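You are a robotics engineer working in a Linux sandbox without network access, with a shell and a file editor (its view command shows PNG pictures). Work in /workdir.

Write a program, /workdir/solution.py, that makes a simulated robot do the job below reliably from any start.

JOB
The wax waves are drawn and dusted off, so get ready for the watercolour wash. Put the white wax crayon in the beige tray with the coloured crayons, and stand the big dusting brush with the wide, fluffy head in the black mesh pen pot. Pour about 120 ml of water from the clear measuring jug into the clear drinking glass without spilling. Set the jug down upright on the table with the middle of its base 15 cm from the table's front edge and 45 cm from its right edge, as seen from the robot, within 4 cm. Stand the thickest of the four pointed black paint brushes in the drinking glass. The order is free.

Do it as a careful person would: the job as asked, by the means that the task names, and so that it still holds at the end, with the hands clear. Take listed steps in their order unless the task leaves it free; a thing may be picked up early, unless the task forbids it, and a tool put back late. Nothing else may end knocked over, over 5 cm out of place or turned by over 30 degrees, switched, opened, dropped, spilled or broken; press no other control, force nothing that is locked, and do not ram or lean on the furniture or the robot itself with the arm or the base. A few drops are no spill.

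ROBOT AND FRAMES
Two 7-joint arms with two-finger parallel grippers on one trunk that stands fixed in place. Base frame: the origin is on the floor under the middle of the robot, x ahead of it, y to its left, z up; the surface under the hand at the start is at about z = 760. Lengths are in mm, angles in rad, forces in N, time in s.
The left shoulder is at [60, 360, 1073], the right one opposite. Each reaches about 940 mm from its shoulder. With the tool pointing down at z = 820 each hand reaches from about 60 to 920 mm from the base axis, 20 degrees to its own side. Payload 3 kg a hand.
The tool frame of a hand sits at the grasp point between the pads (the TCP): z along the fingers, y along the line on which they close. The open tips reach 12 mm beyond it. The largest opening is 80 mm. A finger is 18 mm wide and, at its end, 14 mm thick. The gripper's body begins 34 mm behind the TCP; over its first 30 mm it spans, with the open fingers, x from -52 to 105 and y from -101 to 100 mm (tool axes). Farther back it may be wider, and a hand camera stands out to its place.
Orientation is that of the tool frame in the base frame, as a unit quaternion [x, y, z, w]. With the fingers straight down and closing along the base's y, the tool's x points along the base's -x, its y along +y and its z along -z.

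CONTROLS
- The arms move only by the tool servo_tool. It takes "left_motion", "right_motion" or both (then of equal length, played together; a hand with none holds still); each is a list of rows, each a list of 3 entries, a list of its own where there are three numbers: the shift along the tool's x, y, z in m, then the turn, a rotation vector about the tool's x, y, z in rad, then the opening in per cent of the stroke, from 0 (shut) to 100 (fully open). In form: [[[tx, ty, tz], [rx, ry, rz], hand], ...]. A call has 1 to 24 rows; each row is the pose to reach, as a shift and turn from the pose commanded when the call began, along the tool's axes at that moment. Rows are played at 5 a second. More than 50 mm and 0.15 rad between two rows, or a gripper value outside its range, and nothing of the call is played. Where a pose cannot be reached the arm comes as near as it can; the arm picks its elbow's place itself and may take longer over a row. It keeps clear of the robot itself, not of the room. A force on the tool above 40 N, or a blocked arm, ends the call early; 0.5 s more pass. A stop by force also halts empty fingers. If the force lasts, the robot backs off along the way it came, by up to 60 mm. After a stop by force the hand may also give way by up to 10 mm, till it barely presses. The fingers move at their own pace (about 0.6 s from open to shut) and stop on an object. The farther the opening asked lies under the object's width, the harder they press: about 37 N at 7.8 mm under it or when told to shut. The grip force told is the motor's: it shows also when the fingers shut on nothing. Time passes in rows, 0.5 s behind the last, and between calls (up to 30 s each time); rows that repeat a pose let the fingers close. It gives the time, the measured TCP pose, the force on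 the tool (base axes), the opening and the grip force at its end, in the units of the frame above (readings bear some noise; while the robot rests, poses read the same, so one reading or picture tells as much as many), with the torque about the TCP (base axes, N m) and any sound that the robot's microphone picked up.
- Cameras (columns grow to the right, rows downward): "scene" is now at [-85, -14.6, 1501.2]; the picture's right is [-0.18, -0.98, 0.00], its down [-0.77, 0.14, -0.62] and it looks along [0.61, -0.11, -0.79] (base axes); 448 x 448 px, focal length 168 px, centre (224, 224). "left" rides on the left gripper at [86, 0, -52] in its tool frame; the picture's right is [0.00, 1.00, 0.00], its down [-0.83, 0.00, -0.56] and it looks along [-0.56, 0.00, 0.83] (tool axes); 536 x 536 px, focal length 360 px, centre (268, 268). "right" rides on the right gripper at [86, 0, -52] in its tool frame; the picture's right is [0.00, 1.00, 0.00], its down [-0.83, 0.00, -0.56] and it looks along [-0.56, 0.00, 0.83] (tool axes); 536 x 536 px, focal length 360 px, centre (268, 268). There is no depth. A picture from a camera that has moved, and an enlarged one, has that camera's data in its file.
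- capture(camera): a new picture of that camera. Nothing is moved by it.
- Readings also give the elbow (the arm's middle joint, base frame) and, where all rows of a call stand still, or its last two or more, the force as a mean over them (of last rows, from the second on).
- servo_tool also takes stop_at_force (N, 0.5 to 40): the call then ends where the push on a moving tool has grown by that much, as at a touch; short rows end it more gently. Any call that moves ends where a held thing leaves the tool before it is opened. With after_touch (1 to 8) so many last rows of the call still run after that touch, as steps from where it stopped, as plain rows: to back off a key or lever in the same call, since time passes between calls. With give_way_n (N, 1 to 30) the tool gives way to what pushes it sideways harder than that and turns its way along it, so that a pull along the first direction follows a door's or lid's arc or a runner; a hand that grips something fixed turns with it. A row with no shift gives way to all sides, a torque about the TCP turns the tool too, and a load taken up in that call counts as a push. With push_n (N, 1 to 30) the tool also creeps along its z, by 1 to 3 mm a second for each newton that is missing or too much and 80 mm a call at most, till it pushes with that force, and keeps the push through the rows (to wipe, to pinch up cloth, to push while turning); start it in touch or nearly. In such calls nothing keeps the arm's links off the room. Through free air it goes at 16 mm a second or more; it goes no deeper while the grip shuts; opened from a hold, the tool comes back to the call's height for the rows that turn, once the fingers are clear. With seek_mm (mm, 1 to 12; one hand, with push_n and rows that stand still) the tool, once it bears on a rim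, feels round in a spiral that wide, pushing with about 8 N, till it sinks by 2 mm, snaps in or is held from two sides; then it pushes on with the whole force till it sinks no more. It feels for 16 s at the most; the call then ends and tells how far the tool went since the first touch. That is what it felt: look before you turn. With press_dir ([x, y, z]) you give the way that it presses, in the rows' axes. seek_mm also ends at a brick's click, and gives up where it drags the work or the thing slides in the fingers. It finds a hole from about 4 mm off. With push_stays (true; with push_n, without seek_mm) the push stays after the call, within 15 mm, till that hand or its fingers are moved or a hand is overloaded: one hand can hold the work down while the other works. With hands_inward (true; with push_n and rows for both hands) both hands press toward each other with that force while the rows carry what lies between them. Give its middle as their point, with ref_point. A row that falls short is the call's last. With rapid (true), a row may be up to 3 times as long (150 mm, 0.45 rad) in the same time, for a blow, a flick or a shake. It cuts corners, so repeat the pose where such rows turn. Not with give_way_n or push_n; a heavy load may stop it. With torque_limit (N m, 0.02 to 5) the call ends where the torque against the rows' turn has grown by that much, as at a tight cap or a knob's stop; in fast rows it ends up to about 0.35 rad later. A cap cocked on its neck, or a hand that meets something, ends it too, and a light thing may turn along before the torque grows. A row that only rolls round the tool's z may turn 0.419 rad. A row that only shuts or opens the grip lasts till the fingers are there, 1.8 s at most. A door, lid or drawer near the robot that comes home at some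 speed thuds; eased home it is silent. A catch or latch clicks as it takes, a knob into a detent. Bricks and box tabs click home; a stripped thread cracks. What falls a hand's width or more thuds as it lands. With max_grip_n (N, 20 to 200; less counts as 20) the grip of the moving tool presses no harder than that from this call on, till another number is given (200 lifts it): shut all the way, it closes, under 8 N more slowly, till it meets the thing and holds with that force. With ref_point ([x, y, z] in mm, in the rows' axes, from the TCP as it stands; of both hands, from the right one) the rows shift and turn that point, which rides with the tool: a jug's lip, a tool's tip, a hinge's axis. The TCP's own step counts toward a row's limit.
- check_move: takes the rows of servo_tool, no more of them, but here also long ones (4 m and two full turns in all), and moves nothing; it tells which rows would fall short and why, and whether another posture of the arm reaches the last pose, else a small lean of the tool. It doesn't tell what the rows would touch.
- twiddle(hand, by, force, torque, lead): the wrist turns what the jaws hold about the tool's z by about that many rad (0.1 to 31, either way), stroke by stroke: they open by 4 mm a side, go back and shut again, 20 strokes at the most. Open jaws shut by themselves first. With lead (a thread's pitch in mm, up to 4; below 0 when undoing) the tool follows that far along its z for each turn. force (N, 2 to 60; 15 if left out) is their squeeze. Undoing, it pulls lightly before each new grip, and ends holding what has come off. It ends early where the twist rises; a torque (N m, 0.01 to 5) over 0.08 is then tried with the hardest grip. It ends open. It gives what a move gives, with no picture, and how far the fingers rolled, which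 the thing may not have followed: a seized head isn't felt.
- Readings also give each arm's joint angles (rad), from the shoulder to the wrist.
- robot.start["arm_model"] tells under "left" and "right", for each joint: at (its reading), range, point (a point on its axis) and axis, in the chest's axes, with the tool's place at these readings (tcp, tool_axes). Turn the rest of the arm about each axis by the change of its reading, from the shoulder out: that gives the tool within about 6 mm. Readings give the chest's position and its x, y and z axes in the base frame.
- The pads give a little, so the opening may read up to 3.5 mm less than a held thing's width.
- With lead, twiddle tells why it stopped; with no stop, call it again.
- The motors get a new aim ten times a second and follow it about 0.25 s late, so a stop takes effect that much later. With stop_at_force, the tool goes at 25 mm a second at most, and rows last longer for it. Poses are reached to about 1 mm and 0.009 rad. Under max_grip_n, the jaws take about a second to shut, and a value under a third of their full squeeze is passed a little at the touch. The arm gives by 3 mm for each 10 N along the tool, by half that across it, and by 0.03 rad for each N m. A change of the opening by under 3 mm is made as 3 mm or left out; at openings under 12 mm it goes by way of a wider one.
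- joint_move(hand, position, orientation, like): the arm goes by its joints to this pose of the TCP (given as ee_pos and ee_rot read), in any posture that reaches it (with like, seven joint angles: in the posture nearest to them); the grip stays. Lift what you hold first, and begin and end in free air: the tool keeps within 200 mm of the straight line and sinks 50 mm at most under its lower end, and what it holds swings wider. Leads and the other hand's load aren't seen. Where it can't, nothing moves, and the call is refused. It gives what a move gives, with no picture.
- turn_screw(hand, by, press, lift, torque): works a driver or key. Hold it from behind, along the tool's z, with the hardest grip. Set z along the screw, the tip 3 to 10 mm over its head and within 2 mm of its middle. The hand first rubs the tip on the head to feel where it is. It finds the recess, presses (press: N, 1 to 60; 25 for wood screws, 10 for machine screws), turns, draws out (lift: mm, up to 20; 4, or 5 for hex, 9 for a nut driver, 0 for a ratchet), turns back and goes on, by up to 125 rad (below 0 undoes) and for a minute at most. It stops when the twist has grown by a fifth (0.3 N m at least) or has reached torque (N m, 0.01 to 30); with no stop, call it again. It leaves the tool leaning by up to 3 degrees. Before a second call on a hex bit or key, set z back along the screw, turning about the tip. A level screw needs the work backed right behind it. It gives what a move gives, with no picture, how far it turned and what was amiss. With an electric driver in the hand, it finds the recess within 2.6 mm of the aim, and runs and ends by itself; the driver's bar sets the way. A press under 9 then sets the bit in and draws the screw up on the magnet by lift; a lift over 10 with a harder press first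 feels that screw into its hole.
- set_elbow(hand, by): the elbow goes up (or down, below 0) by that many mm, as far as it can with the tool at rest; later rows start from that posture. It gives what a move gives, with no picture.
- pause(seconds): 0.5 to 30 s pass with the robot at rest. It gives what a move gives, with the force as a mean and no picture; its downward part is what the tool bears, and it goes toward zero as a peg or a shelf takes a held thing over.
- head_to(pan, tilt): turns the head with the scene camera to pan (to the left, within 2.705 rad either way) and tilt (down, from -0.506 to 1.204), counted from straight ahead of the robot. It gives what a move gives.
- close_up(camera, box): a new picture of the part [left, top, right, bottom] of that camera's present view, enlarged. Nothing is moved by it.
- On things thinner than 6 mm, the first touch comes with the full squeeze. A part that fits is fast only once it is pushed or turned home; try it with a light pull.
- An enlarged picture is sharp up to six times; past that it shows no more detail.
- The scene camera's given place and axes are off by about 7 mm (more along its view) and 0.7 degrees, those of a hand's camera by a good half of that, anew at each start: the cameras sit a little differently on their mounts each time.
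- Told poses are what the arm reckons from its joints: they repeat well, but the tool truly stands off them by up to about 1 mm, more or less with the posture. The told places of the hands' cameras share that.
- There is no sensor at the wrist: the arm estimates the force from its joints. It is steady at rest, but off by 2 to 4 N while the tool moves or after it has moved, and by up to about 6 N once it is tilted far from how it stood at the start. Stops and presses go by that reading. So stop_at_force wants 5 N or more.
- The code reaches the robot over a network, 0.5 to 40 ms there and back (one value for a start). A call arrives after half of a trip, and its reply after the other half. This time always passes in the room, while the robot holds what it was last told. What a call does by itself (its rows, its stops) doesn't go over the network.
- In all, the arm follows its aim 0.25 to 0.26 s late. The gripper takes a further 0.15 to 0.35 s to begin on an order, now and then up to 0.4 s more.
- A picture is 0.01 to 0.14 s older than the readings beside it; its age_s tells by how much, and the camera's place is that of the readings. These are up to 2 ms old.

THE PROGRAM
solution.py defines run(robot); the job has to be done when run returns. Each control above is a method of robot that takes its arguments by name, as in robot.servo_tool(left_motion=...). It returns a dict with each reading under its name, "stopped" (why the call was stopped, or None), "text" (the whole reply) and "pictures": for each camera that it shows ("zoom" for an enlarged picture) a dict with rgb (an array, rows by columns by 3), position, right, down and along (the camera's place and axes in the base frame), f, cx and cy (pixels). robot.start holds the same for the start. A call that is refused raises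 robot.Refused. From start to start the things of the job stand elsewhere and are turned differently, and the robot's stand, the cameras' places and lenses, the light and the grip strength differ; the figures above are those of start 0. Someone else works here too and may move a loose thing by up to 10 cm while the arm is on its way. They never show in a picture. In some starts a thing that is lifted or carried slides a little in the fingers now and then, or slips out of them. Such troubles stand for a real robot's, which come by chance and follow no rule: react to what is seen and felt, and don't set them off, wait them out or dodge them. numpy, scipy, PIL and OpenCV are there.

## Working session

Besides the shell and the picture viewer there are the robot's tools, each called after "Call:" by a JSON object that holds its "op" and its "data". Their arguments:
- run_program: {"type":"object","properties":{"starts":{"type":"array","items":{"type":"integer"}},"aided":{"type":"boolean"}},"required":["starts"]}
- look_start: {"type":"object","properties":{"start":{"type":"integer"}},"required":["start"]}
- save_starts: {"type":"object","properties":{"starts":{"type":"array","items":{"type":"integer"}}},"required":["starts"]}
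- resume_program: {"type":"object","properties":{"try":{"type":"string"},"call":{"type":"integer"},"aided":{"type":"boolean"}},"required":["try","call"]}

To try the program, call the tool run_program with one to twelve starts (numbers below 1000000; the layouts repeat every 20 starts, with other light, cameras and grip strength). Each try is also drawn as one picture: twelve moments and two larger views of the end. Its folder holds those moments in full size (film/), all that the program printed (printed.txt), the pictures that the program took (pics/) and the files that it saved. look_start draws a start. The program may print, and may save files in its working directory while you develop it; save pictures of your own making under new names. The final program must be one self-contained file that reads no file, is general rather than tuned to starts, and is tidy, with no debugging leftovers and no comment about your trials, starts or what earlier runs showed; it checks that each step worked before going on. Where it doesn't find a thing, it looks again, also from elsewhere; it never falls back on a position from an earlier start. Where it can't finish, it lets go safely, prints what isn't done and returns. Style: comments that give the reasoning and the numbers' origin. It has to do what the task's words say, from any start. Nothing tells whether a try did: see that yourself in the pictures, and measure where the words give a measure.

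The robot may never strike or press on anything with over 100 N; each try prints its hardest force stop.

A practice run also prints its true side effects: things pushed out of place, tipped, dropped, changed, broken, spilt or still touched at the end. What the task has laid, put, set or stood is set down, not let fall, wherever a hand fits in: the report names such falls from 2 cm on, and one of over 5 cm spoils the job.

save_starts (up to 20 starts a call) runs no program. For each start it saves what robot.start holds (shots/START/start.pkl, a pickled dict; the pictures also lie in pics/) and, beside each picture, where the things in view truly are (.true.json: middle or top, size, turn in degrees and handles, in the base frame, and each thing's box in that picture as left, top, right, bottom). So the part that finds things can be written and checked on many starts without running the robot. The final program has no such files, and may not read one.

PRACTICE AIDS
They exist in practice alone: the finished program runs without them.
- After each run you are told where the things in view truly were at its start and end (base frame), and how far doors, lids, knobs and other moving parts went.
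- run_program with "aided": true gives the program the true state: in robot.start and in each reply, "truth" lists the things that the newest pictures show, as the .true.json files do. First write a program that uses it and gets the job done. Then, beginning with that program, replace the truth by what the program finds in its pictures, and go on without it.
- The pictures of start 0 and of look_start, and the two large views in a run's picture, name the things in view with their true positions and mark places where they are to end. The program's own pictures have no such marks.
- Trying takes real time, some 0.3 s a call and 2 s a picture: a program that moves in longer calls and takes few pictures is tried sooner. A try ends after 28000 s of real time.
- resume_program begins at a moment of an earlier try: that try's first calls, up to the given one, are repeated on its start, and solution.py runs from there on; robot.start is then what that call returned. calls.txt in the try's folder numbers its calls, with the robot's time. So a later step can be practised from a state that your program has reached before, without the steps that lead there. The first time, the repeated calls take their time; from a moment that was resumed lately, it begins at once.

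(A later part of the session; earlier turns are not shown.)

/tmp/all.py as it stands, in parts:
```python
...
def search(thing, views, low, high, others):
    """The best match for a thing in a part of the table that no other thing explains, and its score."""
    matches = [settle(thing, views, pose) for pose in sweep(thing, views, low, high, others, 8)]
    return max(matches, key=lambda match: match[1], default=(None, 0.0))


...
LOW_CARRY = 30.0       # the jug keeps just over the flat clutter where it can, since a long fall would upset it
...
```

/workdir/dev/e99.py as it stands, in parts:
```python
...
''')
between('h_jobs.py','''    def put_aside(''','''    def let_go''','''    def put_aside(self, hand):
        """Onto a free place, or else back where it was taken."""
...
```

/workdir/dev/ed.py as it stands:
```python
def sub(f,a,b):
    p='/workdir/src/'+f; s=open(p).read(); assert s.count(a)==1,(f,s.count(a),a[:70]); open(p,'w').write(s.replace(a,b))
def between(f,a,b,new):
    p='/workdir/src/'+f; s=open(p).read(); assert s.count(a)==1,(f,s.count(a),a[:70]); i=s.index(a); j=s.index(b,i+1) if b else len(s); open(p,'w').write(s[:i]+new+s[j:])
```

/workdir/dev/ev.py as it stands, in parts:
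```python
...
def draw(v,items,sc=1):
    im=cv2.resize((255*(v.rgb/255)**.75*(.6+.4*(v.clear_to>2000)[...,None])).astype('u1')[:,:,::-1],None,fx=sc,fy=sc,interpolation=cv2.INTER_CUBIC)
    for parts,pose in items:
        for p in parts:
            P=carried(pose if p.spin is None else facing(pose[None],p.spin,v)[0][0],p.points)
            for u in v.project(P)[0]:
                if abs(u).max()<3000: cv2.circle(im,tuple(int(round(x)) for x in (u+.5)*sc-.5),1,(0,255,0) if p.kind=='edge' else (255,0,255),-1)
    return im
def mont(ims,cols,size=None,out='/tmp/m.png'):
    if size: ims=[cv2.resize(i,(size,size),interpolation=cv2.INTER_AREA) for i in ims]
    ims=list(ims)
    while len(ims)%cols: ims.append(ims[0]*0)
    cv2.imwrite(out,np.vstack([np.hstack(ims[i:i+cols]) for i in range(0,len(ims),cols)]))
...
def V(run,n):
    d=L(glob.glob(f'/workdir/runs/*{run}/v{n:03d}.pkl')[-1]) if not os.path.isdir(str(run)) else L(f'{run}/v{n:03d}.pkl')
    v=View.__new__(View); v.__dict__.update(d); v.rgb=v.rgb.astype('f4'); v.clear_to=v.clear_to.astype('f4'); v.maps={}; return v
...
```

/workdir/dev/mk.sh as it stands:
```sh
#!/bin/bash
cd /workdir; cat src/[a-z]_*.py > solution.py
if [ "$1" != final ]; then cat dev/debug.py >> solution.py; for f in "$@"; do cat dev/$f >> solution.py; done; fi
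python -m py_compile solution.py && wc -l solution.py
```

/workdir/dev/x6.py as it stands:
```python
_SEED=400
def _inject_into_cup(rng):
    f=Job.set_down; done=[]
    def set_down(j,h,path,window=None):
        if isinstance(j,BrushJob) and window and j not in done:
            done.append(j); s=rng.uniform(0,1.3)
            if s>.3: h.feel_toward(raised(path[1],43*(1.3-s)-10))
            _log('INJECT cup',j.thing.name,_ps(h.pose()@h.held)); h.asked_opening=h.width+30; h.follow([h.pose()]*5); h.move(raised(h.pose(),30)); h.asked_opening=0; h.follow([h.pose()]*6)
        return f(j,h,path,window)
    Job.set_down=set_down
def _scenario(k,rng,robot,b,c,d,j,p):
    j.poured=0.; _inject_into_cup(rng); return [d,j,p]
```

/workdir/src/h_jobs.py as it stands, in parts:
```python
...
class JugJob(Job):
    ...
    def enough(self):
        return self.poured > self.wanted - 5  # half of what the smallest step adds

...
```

View /tmp/m.png

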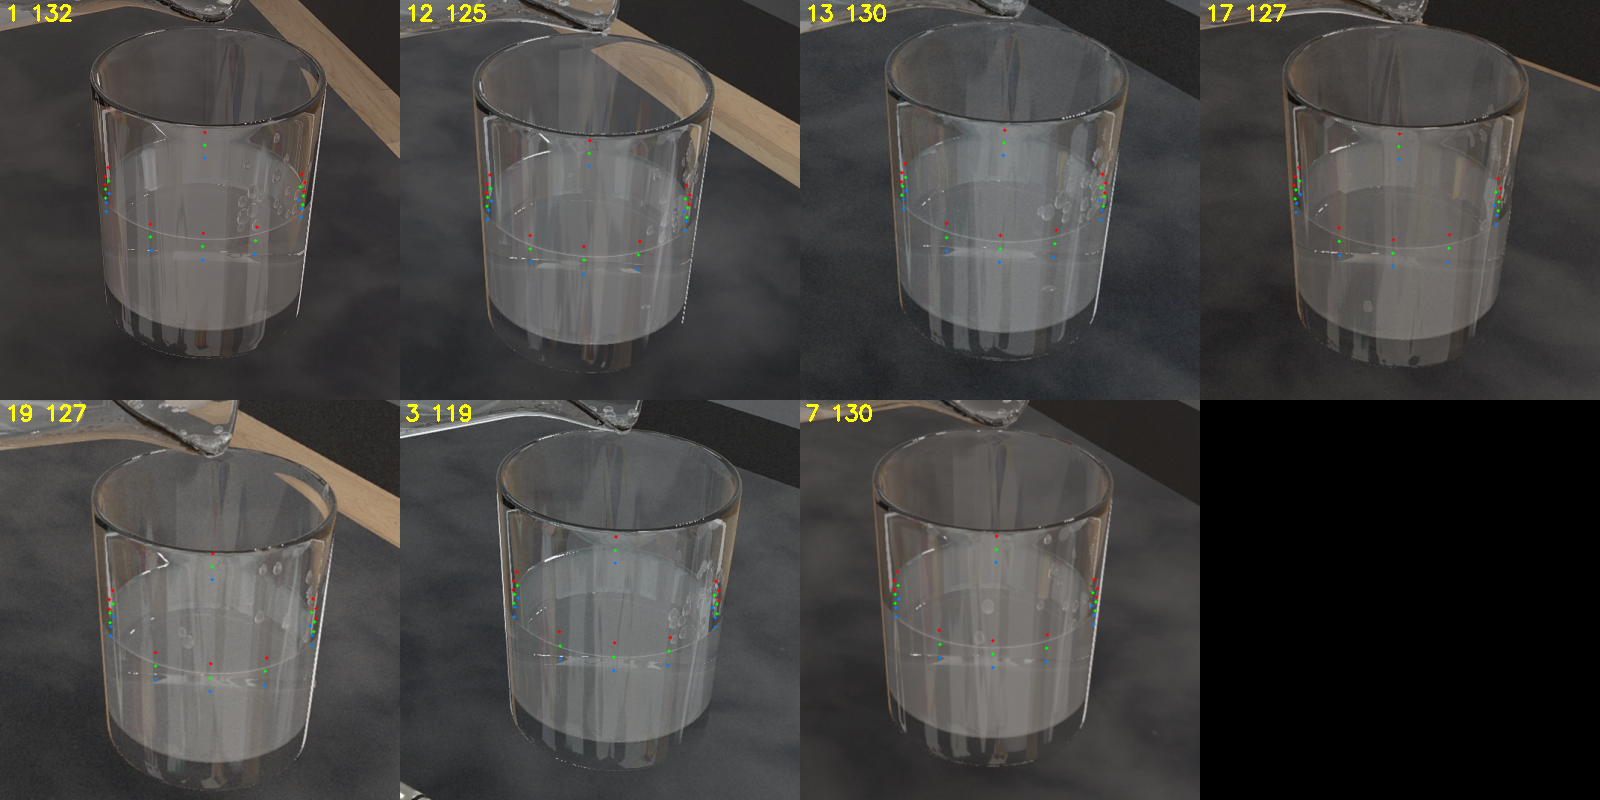

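```bash
cd /workdir/dev; python - <<'EOF'
from ed import *
sub('h_jobs.py','''self.poured > self.wanted - 5  # half of what the smallest step adds''','''self.poured > self.wanted - 7  # the smallest step adds 10 to 15 ml''')
EOF
grep -E "just_moved thick|took thick" ../runs/029_start19/log.txt ../runs/025_start208/log.txt ../runs/028_start219/log.txt; cat > t30.py <<'EOF'
from ev import *
import re
ims=[]
for r in ('028_start219','025_start208'):
    n=int(re.search(r'just_moved thick paint brush (\d+)',open(f'/workdir/runs/{r}/log.txt').read()).group(1))
    for k in (n-2,n-1,n): ims.append(draw(V(r,k),[],1.2))
mont(ims,3,560)
EOF
python t30.py
```

```text
../runs/029_start19/log.txt:[1223|344] just_moved thick paint brush 48 False
../runs/029_start19/log.txt:[1237|349] took thick paint brush left (642.4,-6.5,775.9 y91 t25) at [-25.   0.  10.] width 9.8 23.1
../runs/029_start19/log.txt:[1372|414] just_moved thick paint brush 53 False
../runs/029_start19/log.txt:[1384|418] took thick paint brush left (427.4,56.1,877.7 y-7 t27) at [-21.  -0.   2.] width 10.3 23.4
../runs/025_start208/log.txt:[1286|359] just_moved thick paint brush 48 False
../runs/025_start208/log.txt:[1306|363] took thick paint brush left (539.2,-105.7,773.2 y121 t0) at [-20.   0.   7.] width 9.9 39.0
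../runs/028_start219/log.txt:[1937|554] just_moved thick paint brush 75 False
../runs/028_start219/log.txt:[1954|558] took thick paint brush left (641.6,-5.5,775.9 y91 t25) at [-25.   0.  10.] width 9.6 32.6
../runs/028_start219/log.txt:[2128|605] just_moved thick paint brush 78 False
../runs/028_start219/log.txt:[2140|609] took thick paint brush left (551.3,-119.0,775.9 y-150 t25) at [-25.  -0.  10.] width 9.6 33.4
```

View /tmp/m.png

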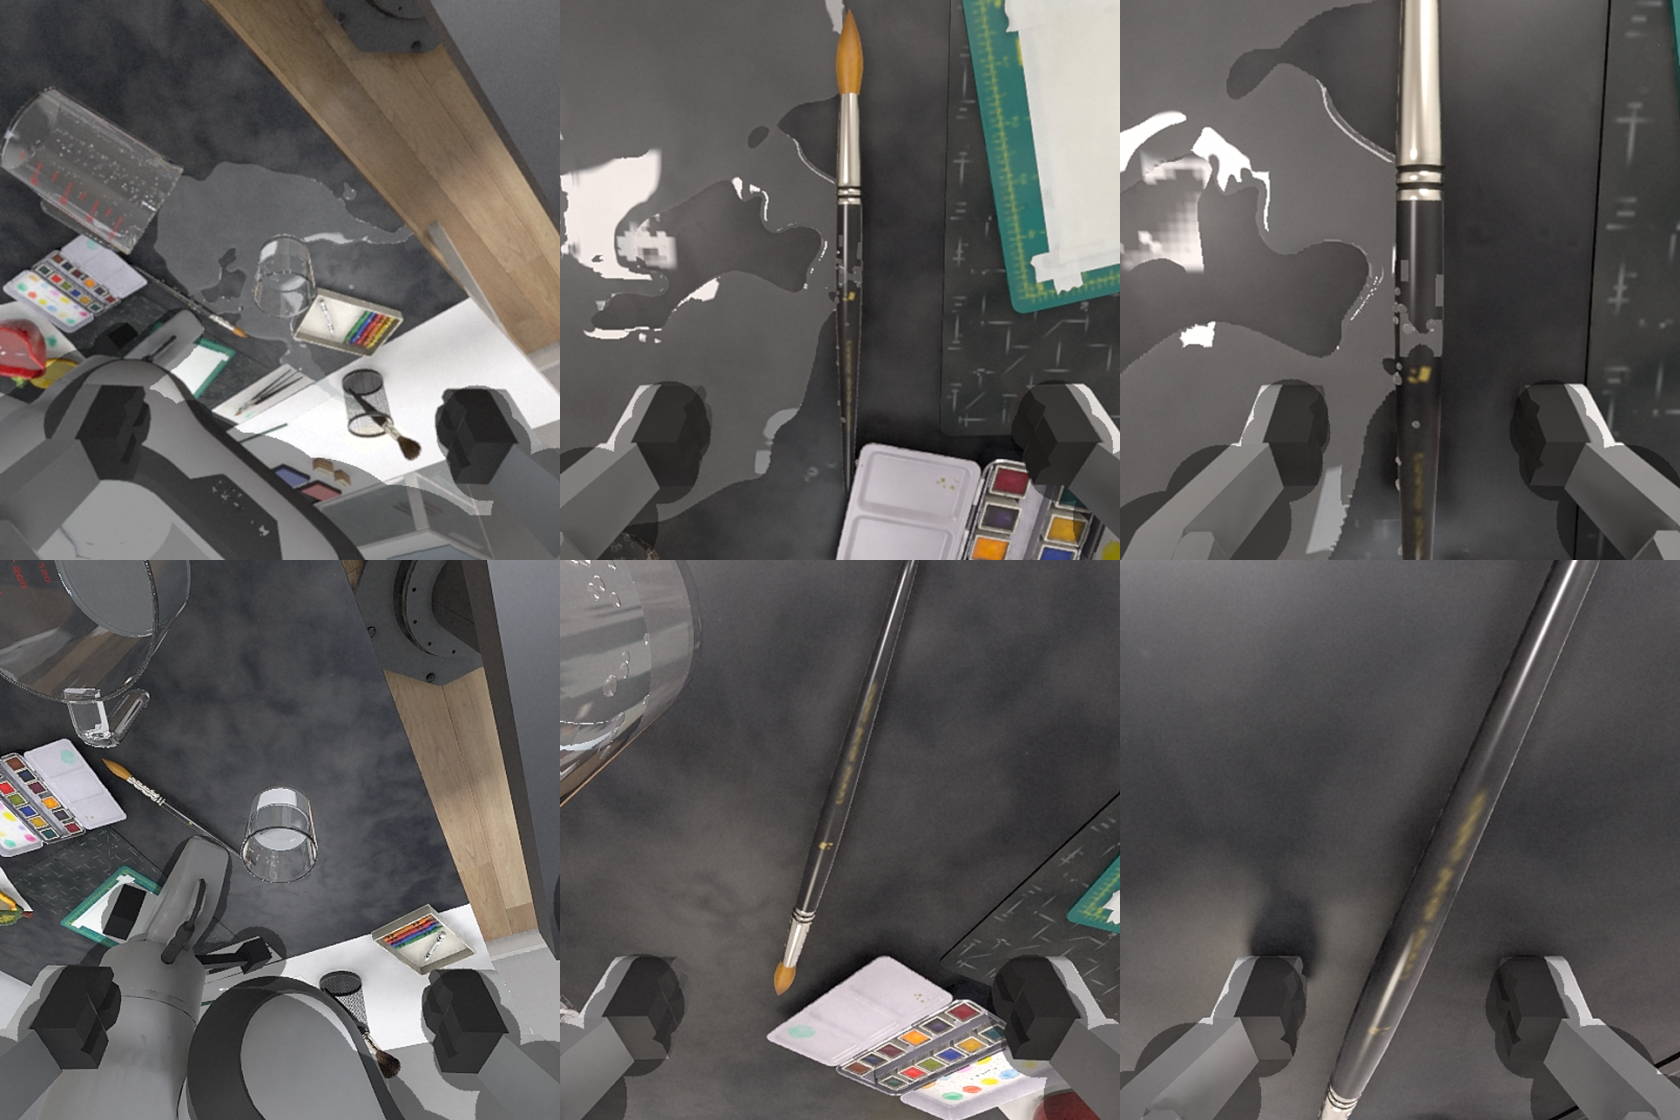

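```bash
cd /workdir/dev; ./mk.sh
```

```text
2017 solution.py
```

Call:
{"op": "run_program", "data": {"starts": [224,225,226,228,229,230,231,234]}}

```text
start 224: the program ran to its end; ended at 477 s after 250 calls; force stops 0; side effects: none; picture: runs/030_start224/film.png
truly, at the start (base frame, mm): white wax crayon middle [686.0, 55.0, 768.0], turned 93.0 degrees; crayon tray top [346.0, 40.0, 762.0], turned -40.0 degrees; soft dusting brush middle [329.0, 284.0, 770.0], turned -12.0 degrees; pen pot top [475.0, 401.0, 764.0], turned 104.0 degrees; measuring jug middle [430.0, -230.0, 832.0], turned -155.0 degrees; brush glass middle [261.0, -115.0, 806.0], turned 106.0 degrees; front of the craft table top [355.0, 0.0, 760.0], turned -90.0 degrees; thick paint brush middle [537.0, 67.0, 766.0], turned 73.0 degrees; medium paint brush middle [651.0, 234.0, 765.0], turned 0.0 degrees; fine paint brush middle [622.0, 223.0, 763.0], turned 4.0 degrees; thin paint brush middle [642.0, 215.0, 764.0], turned 7.0 degrees; mixing flap middle [568.0, -171.0, 771.0], turned to 180.0 degrees (shut 0.0, open 180.0); brown paint pan middle [605.0, -227.0, 766.0], turned -101.0 degrees; dark indigo paint pan middle [608.0, -211.0, 766.0], turned -101.0 degrees; narrow brush towel middle [661.0, 228.0, 760.0], its own corners [[546.0, 266.0, 760.0], [548.0, 186.0, 760.0], [777.0, 191.0, 762.0], [775.0, 270.0, 761.0]], 100% lying open; pink paint pan middle [611.0, -195.0, 766.0], turned -101.0 degrees
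truly, at the end (base frame, mm): white wax crayon middle [370.0, 19.0, 766.0], turned 88.0 degrees; crayon tray top [346.0, 40.0, 762.0], turned -40.0 degrees; soft dusting brush middle [455.0, 400.0, 849.0], turned 180.0 degrees; pen pot top [475.0, 401.0, 764.0], turned 104.0 degrees; measuring jug middle [386.0, -303.0, 832.0], turned -21.0 degrees; brush glass middle [261.0, -115.0, 806.0], turned 106.0 degrees; front of the craft table top [355.0, 0.0, 760.0], turned -90.0 degrees; thick paint brush middle [227.0, -130.0, 862.0], turned 26.0 degrees; pen pot middle [475.0, 401.0, 809.0], turned 104.0 degrees; roll of paper tape middle [545.0, -510.0, 766.0], turned -90.0 degrees; heat tool switch middle [669.0, -603.0, 815.0], slid to 0.0 (shut 0.0, open 12.0); flat greeting card middle [590.0, 530.0, 760.0], turned -93.0 degrees
truly, parts that move: mixing flap turns from 0 (shut) to 180 (open) degrees: 180 at the start, 180 to 180 on the way, 180 at the end; heat tool switch slides from 0 (shut) to 12 (open) mm: 0 at the start, 0 to 0 on the way, 0 at the end; watercolour tin lid turns from 0 (shut) to 180 (open) degrees: 180 at the start, 180 to 180 on the way, 180 at the end
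Trouble: the dusting brush slipped out of the fingers.
The glass holds about 169 ml.
The jug stands 150 mm from the front edge and 449 mm from the right one.
The jug stands 152 mm from the front edge and 450 mm from the right one.
All done.

start 225: the program ran to its end; ended at 403 s after 213 calls; force stops 0; side effects: none; picture: runs/030_start225/film.png
truly, at the start (base frame, mm): white wax crayon middle [786.0, 5.0, 768.0], turned 93.0 degrees; crayon tray top [447.0, 237.0, 762.0], turned 66.0 degrees; soft dusting brush middle [362.0, 15.0, 770.0], turned 104.0 degrees; pen pot top [590.0, 240.0, 764.0], turned -90.0 degrees; measuring jug middle [413.0, -336.0, 832.0], turned -39.0 degrees; brush glass middle [481.0, -13.0, 806.0], turned 151.0 degrees; front of the craft table top [455.0, -50.0, 760.0], turned -90.0 degrees; thick paint brush middle [603.0, -34.0, 766.0], turned 75.0 degrees; pen pot middle [590.0, 240.0, 809.0], turned -90.0 degrees; mixing flap middle [668.0, -221.0, 771.0], turned to 180.0 degrees (shut 0.0, open 180.0); brown paint pan middle [705.0, -277.0, 766.0], turned -101.0 degrees; crayon tray middle [447.0, 237.0, 769.0], turned 66.0 degrees; dark indigo paint pan middle [708.0, -261.0, 766.0], turned -101.0 degrees; fine paint brush middle [722.0, 174.0, 763.0], turned 4.0 degrees; pink paint pan middle [711.0, -245.0, 766.0], turned -101.0 degrees; practice card middle [710.0, 340.0, 760.0], turned -86.0 degrees
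truly, at the end (base frame, mm): crayon tray top [447.0, 237.0, 762.0], turned 66.0 degrees; soft dusting brush middle [570.0, 243.0, 849.0], turned 164.0 degrees; measuring jug middle [480.0, -361.0, 832.0], turned -54.0 degrees; brush glass middle [481.0, -13.0, 806.0], turned 151.0 degrees; front of the craft table top [455.0, -50.0, 760.0], turned -90.0 degrees; thick paint brush middle [444.0, -10.0, 861.0], turned -4.0 degrees
truly, parts that move: mixing flap turns from 0 (shut) to 180 (open) degrees: 180 at the start, 180 to 180 on the way, 180 at the end
The glass holds about 119 ml.
The jug stands 152 mm from the front edge and 451 mm from the right one.
The jug stands 152 mm from the front edge and 449 mm from the right one.
All done.

start 226: the program ran to its end; ended at 679 s after 344 calls; force stops 0; side effects: none; picture: runs/030_start226/film.png
truly, at the start (base frame, mm): white wax crayon middle [736.0, 55.0, 768.0], turned 93.0 degrees; crayon tray top [471.0, 125.0, 762.0], turned 80.0 degrees; soft dusting brush middle [310.0, 237.0, 770.0], turned 73.0 degrees; pen pot top [540.0, 290.0, 764.0], turned -90.0 degrees; measuring jug middle [477.0, -374.0, 832.0], turned 6.0 degrees; brush glass middle [491.0, -71.0, 806.0], turned -146.0 degrees; front of the craft table top [405.0, 0.0, 760.0], turned -90.0 degrees; thick paint brush middle [570.0, 99.0, 766.0], turned -90.0 degrees; brush glass top [491.0, -71.0, 772.0], turned -146.0 degrees; pen pot middle [540.0, 290.0, 809.0], turned -90.0 degrees; fine paint brush middle [672.0, 224.0, 763.0], turned 4.0 degrees; thin paint brush middle [692.0, 215.0, 764.0], turned 7.0 degrees; medium paint brush middle [701.0, 234.0, 765.0], turned 0.0 degrees; narrow brush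 towel middle [711.0, 228.0, 760.0], its own corners [[596.0, 266.0, 760.0], [598.0, 186.0, 760.0], [827.0, 191.0, 762.0], [825.0, 270.0, 761.0]], 100% lying open; left-edge tape strip middle [736.0, 99.0, 764.0], turned -166.0 degrees; mixing flap middle [618.0, -171.0, 771.0], turned to 180.0 degrees (shut 0.0, open 180.0)
truly, at the end (base frame, mm): white wax crayon middle [474.0, 155.0, 766.0], turned 132.0 degrees; crayon tray top [471.0, 125.0, 762.0], turned 80.0 degrees; soft dusting brush middle [521.0, 298.0, 850.0], turned 161.0 degrees; pen pot top [540.0, 290.0, 764.0], turned -90.0 degrees; measuring jug middle [431.0, -306.0, 832.0], turned -55.0 degrees; brush glass middle [491.0, -71.0, 806.0], turned -146.0 degrees; front of the craft table top [405.0, 0.0, 760.0], turned -90.0 degrees; thick paint brush middle [456.0, -59.0, 862.0], turned -16.0 degrees; roll of paper tape middle [595.0, -510.0, 766.0], turned -90.0 degrees
truly, parts that move: mixing flap turns from 0 (shut) to 180 (open) degrees: 180 at the start, 180 to 180 on the way, 180 at the end; heat tool switch slides from 0 (shut) to 12 (open) mm: 0 at the start, 0 to 0 on the way, 0 at the end; watercolour tin lid turns from 0 (shut) to 180 (open) degrees: 180 at the start, 180 to 180 on the way, 180 at the end; pan clip slides from 0 (shut) to 1 (open) mm: -0.1 at the start, -0.1 to -0.1 on the way, -0.1 at the end
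Trouble: the dusting brush slipped out of the fingers.
Trouble: the right arm was stopped: stopped in row 11 (right hand): the held thing left the tool; the commanded pose is now the measured one.
Trouble: the jug slipped out of the fingers.
The glass holds about 121 ml.
The jug stands 153 mm from the front edge and 451 mm from the right one.
The jug stands 153 mm from the front edge and 453 mm from the right one.
All done.

start 228: the program ran to its end; ended at 540 s after 285 calls; force stops 0; side effects: none; picture: runs/030_start228/film.png
truly, at the start (base frame, mm): white wax crayon middle [736.0, 5.0, 768.0], turned 93.0 degrees; crayon tray top [358.0, 276.0, 762.0], turned 104.0 degrees; soft dusting brush middle [297.0, 52.0, 770.0], turned 87.0 degrees; pen pot top [538.0, 339.0, 764.0], turned -175.0 degrees; measuring jug middle [379.0, -410.0, 832.0], turned 85.0 degrees; brush glass middle [432.0, -79.0, 806.0], turned 32.0 degrees; front of the craft table top [405.0, -50.0, 760.0], turned -90.0 degrees; thick paint brush middle [541.0, -125.0, 766.0], turned -75.0 degrees; medium paint brush middle [701.0, 184.0, 765.0], turned 0.0 degrees; fine paint brush middle [672.0, 174.0, 763.0], turned 4.0 degrees; thin paint brush middle [692.0, 165.0, 764.0], turned 7.0 degrees; narrow brush towel middle [711.0, 178.0, 760.0], its own corners [[596.0, 216.0, 760.0], [598.0, 136.0, 760.0], [827.0, 141.0, 762.0], [825.0, 220.0, 761.0]], 100% lying open; pen pot middle [538.0, 339.0, 809.0], turned -175.0 degrees; practice card middle [660.0, 340.0, 760.0], turned -86.0 degrees; left-edge tape strip middle [736.0, 49.0, 764.0], turned -166.0 degrees; brown paint pan middle [655.0, -277.0, 766.0], turned -101.0 degrees
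truly, at the end (base frame, mm): white wax crayon middle [348.0, 301.0, 766.0], turned 51.0 degrees; crayon tray top [358.0, 276.0, 762.0], turned 104.0 degrees; soft dusting brush middle [518.0, 336.0, 849.0], turned -177.0 degrees; pen pot top [538.0, 339.0, 764.0], turned -175.0 degrees; measuring jug middle [427.0, -364.0, 832.0], turned -64.0 degrees; brush glass middle [432.0, -79.0, 806.0], turned 32.0 degrees; front of the craft table top [405.0, -50.0, 760.0], turned -90.0 degrees; thick paint brush middle [395.0, -79.0, 862.0], turned 3.0 degrees; roll of paper tape middle [595.0, -560.0, 766.0], turned -90.0 degrees; pen pot middle [538.0, 339.0, 809.0], turned -175.0 degrees
truly, parts that move: mixing flap turns from 0 (shut) to 180 (open) degrees: 180 at the start, 164.1 to 180 on the way, 180 at the end; watercolour tin lid turns from 0 (shut) to 180 (open) degrees: 180 at the start, 180 to 180 on the way, 180 at the end; heat tool switch slides from 0 (shut) to 12 (open) mm: 0 at the start, 0 to 0 on the way, 0 at the end; pan clip slides from 0 (shut) to 1 (open) mm: -0.1 at the start, -0.1 to -0.1 on the way, -0.1 at the end
Trouble: the jug is not where it was seen.
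The glass holds about 115 ml.
The jug stands 150 mm from the front edge and 451 mm from the right one.
The jug stands 149 mm from the front edge and 450 mm from the right one.
All done.

start 229: the program ran to its end; ended at 407 s after 214 calls; force stops 0; side effects: none; picture: runs/030_start229/film.png
truly, at the start (base frame, mm): white wax crayon middle [736.0, 155.0, 768.0], turned 93.0 degrees; crayon tray top [415.0, 419.0, 762.0], turned 87.0 degrees; soft dusting brush middle [330.0, 180.0, 770.0], turned -90.0 degrees; measuring jug middle [489.0, -207.0, 832.0], turned 44.0 degrees; brush glass middle [411.0, 65.0, 806.0], turned 18.0 degrees; front of the craft table top [405.0, 100.0, 760.0], turned -90.0 degrees; thick paint brush middle [552.0, 49.0, 766.0], turned 81.0 degrees; pen pot middle [531.0, 349.0, 809.0], turned 96.0 degrees; yellow wax crayon middle [412.0, 355.0, 766.0], turned 177.0 degrees; orange wax crayon middle [413.0, 367.0, 766.0], turned 178.0 degrees; red wax crayon middle [413.0, 378.0, 766.0], turned 177.0 degrees; blue wax crayon middle [414.0, 390.0, 766.0], turned 178.0 degrees; green wax crayon middle [414.0, 401.0, 766.0], turned 177.0 degrees; crayon tray middle [415.0, 419.0, 769.0], turned 87.0 degrees
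truly, at the end (base frame, mm): white wax crayon middle [415.0, 449.0, 766.0], turned 140.0 degrees; crayon tray top [415.0, 419.0, 762.0], turned 87.0 degrees; soft dusting brush middle [512.0, 358.0, 850.0], turned 164.0 degrees; measuring jug middle [433.0, -199.0, 832.0], turned 1.0 degrees; brush glass middle [411.0, 65.0, 806.0], turned 18.0 degrees; front of the craft table top [405.0, 100.0, 760.0], turned -90.0 degrees; thick paint brush middle [375.0, 71.0, 862.0], turned -5.0 degrees; crayon tray middle [415.0, 419.0, 769.0], turned 87.0 degrees; green wax crayon middle [414.0, 401.0, 766.0], turned 177.0 degrees; blue wax crayon middle [414.0, 390.0, 766.0], turned 178.0 degrees; red wax crayon middle [413.0, 378.0, 766.0], turned 177.0 degrees; pen pot middle [531.0, 349.0, 809.0], turned 96.0 degrees; orange wax crayon middle [413.0, 367.0, 766.0], turned 178.0 degrees
truly, parts that move: mixing flap turns from 0 (shut) to 180 (open) degrees: 180 at the start, 180 to 180 on the way, 180 at the end; heat tool switch slides from 0 (shut) to 12 (open) mm: 0 at the start, 0 to 0 on the way, 0 at the end; pan clip slides from 0 (shut) to 1 (open) mm: -0.1 at the start, -0.1 to -0.1 on the way, -0.1 at the end
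The glass holds about 121 ml.
The jug stands 148 mm from the front edge and 451 mm from the right one.
The jug stands 150 mm from the front edge and 450 mm from the right one.
All done.

start 230: the program ran to its end; ended at 422 s after 226 calls; force stops 0; side effects: none; picture: runs/030_start230/film.png
truly, at the start (base frame, mm): white wax crayon middle [786.0, 155.0, 768.0], turned 93.0 degrees; crayon tray top [460.0, 413.0, 762.0], turned 109.0 degrees; soft dusting brush middle [386.0, 35.0, 770.0], turned -94.0 degrees; pen pot top [590.0, 390.0, 764.0], turned -90.0 degrees; measuring jug middle [527.0, -132.0, 832.0], turned 87.0 degrees; brush glass middle [543.0, 170.0, 806.0], turned 17.0 degrees; front of the craft table top [455.0, 100.0, 760.0], turned -90.0 degrees; thick paint brush middle [620.0, 199.0, 766.0], turned -90.0 degrees; yellow wax crayon middle [481.0, 353.0, 766.0], turned -161.0 degrees; orange wax crayon middle [477.0, 363.0, 766.0], turned -160.0 degrees; pen pot middle [590.0, 390.0, 809.0], turned -90.0 degrees; red wax crayon middle [474.0, 374.0, 766.0], turned -161.0 degrees; blue wax crayon middle [470.0, 385.0, 766.0], turned -160.0 degrees; green wax crayon middle [466.0, 396.0, 766.0], turned -161.0 degrees; crayon tray middle [460.0, 413.0, 769.0], turned 109.0 degrees; brown paint pan middle [705.0, -127.0, 766.0], turned -101.0 degrees
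truly, at the end (base frame, mm): white wax crayon middle [447.0, 439.0, 766.0], turned 161.0 degrees; crayon tray top [460.0, 413.0, 762.0], turned 109.0 degrees; soft dusting brush middle [570.0, 395.0, 849.0], turned 165.0 degrees; pen pot top [590.0, 390.0, 764.0], turned -90.0 degrees; measuring jug middle [486.0, -211.0, 832.0], turned -28.0 degrees; brush glass middle [543.0, 170.0, 806.0], turned 17.0 degrees; front of the craft table top [455.0, 100.0, 760.0], turned -90.0 degrees; thick paint brush middle [546.0, 133.0, 862.0], turned 103.0 degrees; crayon tray middle [460.0, 413.0, 769.0], turned 109.0 degrees; green wax crayon middle [466.0, 396.0, 766.0], turned -161.0 degrees; blue wax crayon middle [470.0, 385.0, 766.0], turned -160.0 degrees; red wax crayon middle [474.0, 374.0, 766.0], turned -161.0 degrees; pen pot middle [590.0, 390.0, 809.0], turned -90.0 degrees; orange wax crayon middle [477.0, 363.0, 766.0], turned -159.0 degrees; yellow wax crayon middle [481.0, 353.0, 766.0], turned -161.0 degrees
truly, parts that move: mixing flap turns from 0 (shut) to 180 (open) degrees: 180 at the start, 180 to 180 on the way, 180 at the end; watercolour tin lid turns from 0 (shut) to 180 (open) degrees: 180 at the start, 180 to 180 on the way, 180 at the end
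The glass holds about 123 ml.
The jug stands 156 mm from the front edge and 448 mm from the right one.
The jug stands 153 mm from the front edge and 447 mm from the right one.
All done.

start 231: the program ran to its end; ended at 518 s after 268 calls; force stops 0; side effects: none; picture: runs/030_start231/film.png
truly, at the start (base frame, mm): white wax crayon middle [836.0, 55.0, 768.0], turned 93.0 degrees; crayon tray top [439.0, 293.0, 762.0], turned -91.0 degrees; soft dusting brush middle [394.0, -22.0, 770.0], turned 87.0 degrees; pen pot top [642.0, 315.0, 764.0], turned 92.0 degrees; measuring jug middle [564.0, -221.0, 832.0], turned 94.0 degrees; brush glass middle [483.0, -29.0, 806.0], turned -173.0 degrees; front of the craft table top [505.0, 0.0, 760.0], turned -90.0 degrees; thick paint brush middle [670.0, 99.0, 766.0], turned -90.0 degrees; mixing flap middle [718.0, -171.0, 771.0], turned to 180.0 degrees (shut 0.0, open 180.0); pen pot middle [642.0, 315.0, 809.0], turned 92.0 degrees; pink paint pan middle [761.0, -195.0, 766.0], turned -101.0 degrees; dark indigo paint pan middle [758.0, -211.0, 766.0], turned -101.0 degrees; brown paint pan middle [755.0, -227.0, 766.0], turned -101.0 degrees; orange pan of yellow paint middle [765.0, -172.0, 766.0], turned -101.0 degrees; dark violet paint pan middle [769.0, -154.0, 766.0], turned -101.0 degrees; crimson paint pan middle [773.0, -133.0, 766.0], turned -101.0 degrees
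truly, at the end (base frame, mm): crayon tray top [439.0, 293.0, 762.0], turned -91.0 degrees; soft dusting brush middle [621.0, 314.0, 849.0], turned -178.0 degrees; measuring jug middle [536.0, -303.0, 832.0], turned -26.0 degrees; brush glass middle [454.0, -77.0, 806.0], turned -178.0 degrees; front of the craft table top [505.0, 0.0, 760.0], turned -90.0 degrees; thick paint brush middle [445.0, -112.0, 861.0], turned 77.0 degrees; yellow wax crayon middle [440.0, 357.0, 766.0], turned -1.0 degrees
truly, parts that move: mixing flap turns from 0 (shut) to 180 (open) degrees: 180 at the start, 180 to 180 on the way, 180 at the end; watercolour tin lid turns from 0 (shut) to 180 (open) degrees: 180 at the start, 180 to 180 on the way, 180 at the end
The glass holds about 123 ml.
The jug stands 150 mm from the front edge and 449 mm from the right one.
Trouble: the thick paint brush slipped out of the fingers.
The jug stands 154 mm from the front edge and 448 mm from the right one.
All done.

start 234: the program ran to its end; ended at 409 s after 216 calls; force stops 0; side effects: none; picture: runs/030_start234/film.png
truly, at the start (base frame, mm): white wax crayon middle [836.0, 205.0, 768.0], turned 93.0 degrees; crayon tray top [565.0, 284.0, 762.0], turned 15.0 degrees; soft dusting brush middle [423.0, -16.0, 770.0], turned 91.0 degrees; pen pot top [640.0, 440.0, 764.0], turned -90.0 degrees; measuring jug middle [603.0, 3.0, 832.0], turned -168.0 degrees; brush glass middle [404.0, 158.0, 806.0], turned 14.0 degrees; front of the craft table top [505.0, 150.0, 760.0], turned -90.0 degrees; thick paint brush middle [670.0, 249.0, 766.0], turned -90.0 degrees; pen pot middle [640.0, 440.0, 809.0], turned -90.0 degrees; mixing flap middle [718.0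, -21.0, 771.0], turned to 180.0 degrees (shut 0.0, open 180.0); brown paint pan middle [755.0, -77.0, 766.0], turned -101.0 degrees; dark indigo paint pan middle [758.0, -61.0, 766.0], turned -101.0 degrees; pink paint pan middle [761.0, -45.0, 766.0], turned -101.0 degrees; orange pan of yellow paint middle [765.0, -22.0, 766.0], turned -101.0 degrees; dark violet paint pan middle [769.0, -4.0, 766.0], turned -101.0 degrees; dark green paint pan middle [790.0, -82.0, 766.0], turned -101.0 degrees
truly, at the end (base frame, mm): white wax crayon middle [594.0, 291.0, 766.0], turned 67.0 degrees; crayon tray top [565.0, 284.0, 762.0], turned 15.0 degrees; soft dusting brush middle [620.0, 434.0, 849.0], turned -165.0 degrees; pen pot top [640.0, 440.0, 764.0], turned -90.0 degrees; measuring jug middle [520.0, -164.0, 832.0], turned -91.0 degrees; brush glass middle [404.0, 158.0, 806.0], turned 14.0 degrees; front of the craft table top [505.0, 150.0, 760.0], turned -90.0 degrees; thick paint brush middle [368.0, 152.0, 862.0], turned 3.0 degrees; pen pot middle [640.0, 440.0, 809.0], turned -90.0 degrees
truly, parts that move: mixing flap turns from 0 (shut) to 180 (open) degrees: 180 at the start, 180 to 180 on the way, 180 at the end
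The glass holds about 128 ml.
The jug stands 150 mm from the front edge and 447 mm from the right one.
The jug stands 151 mm from the front edge and 450 mm from the right one.
All done.
```

```bash
cd /workdir; ls; wc -l src/*.py solution.py; ls runs | tail -12
```

```text
__pycache__
dev
pics
runs
shots
solution.py
src
start0
   159 src/a_geometry.py
   322 src/b_vision.py
   133 src/c_things.py
    98 src/d_table.py
    39 src/e_water.py
   187 src/f_arm.py
   248 src/g_bench.py
   780 src/h_jobs.py
  2017 solution.py
  3983 total
029_start17
029_start19
029_start3
029_start7
030_start224
030_start225
030_start226
030_start228
030_start229
030_start230
030_start231
030_start234
```

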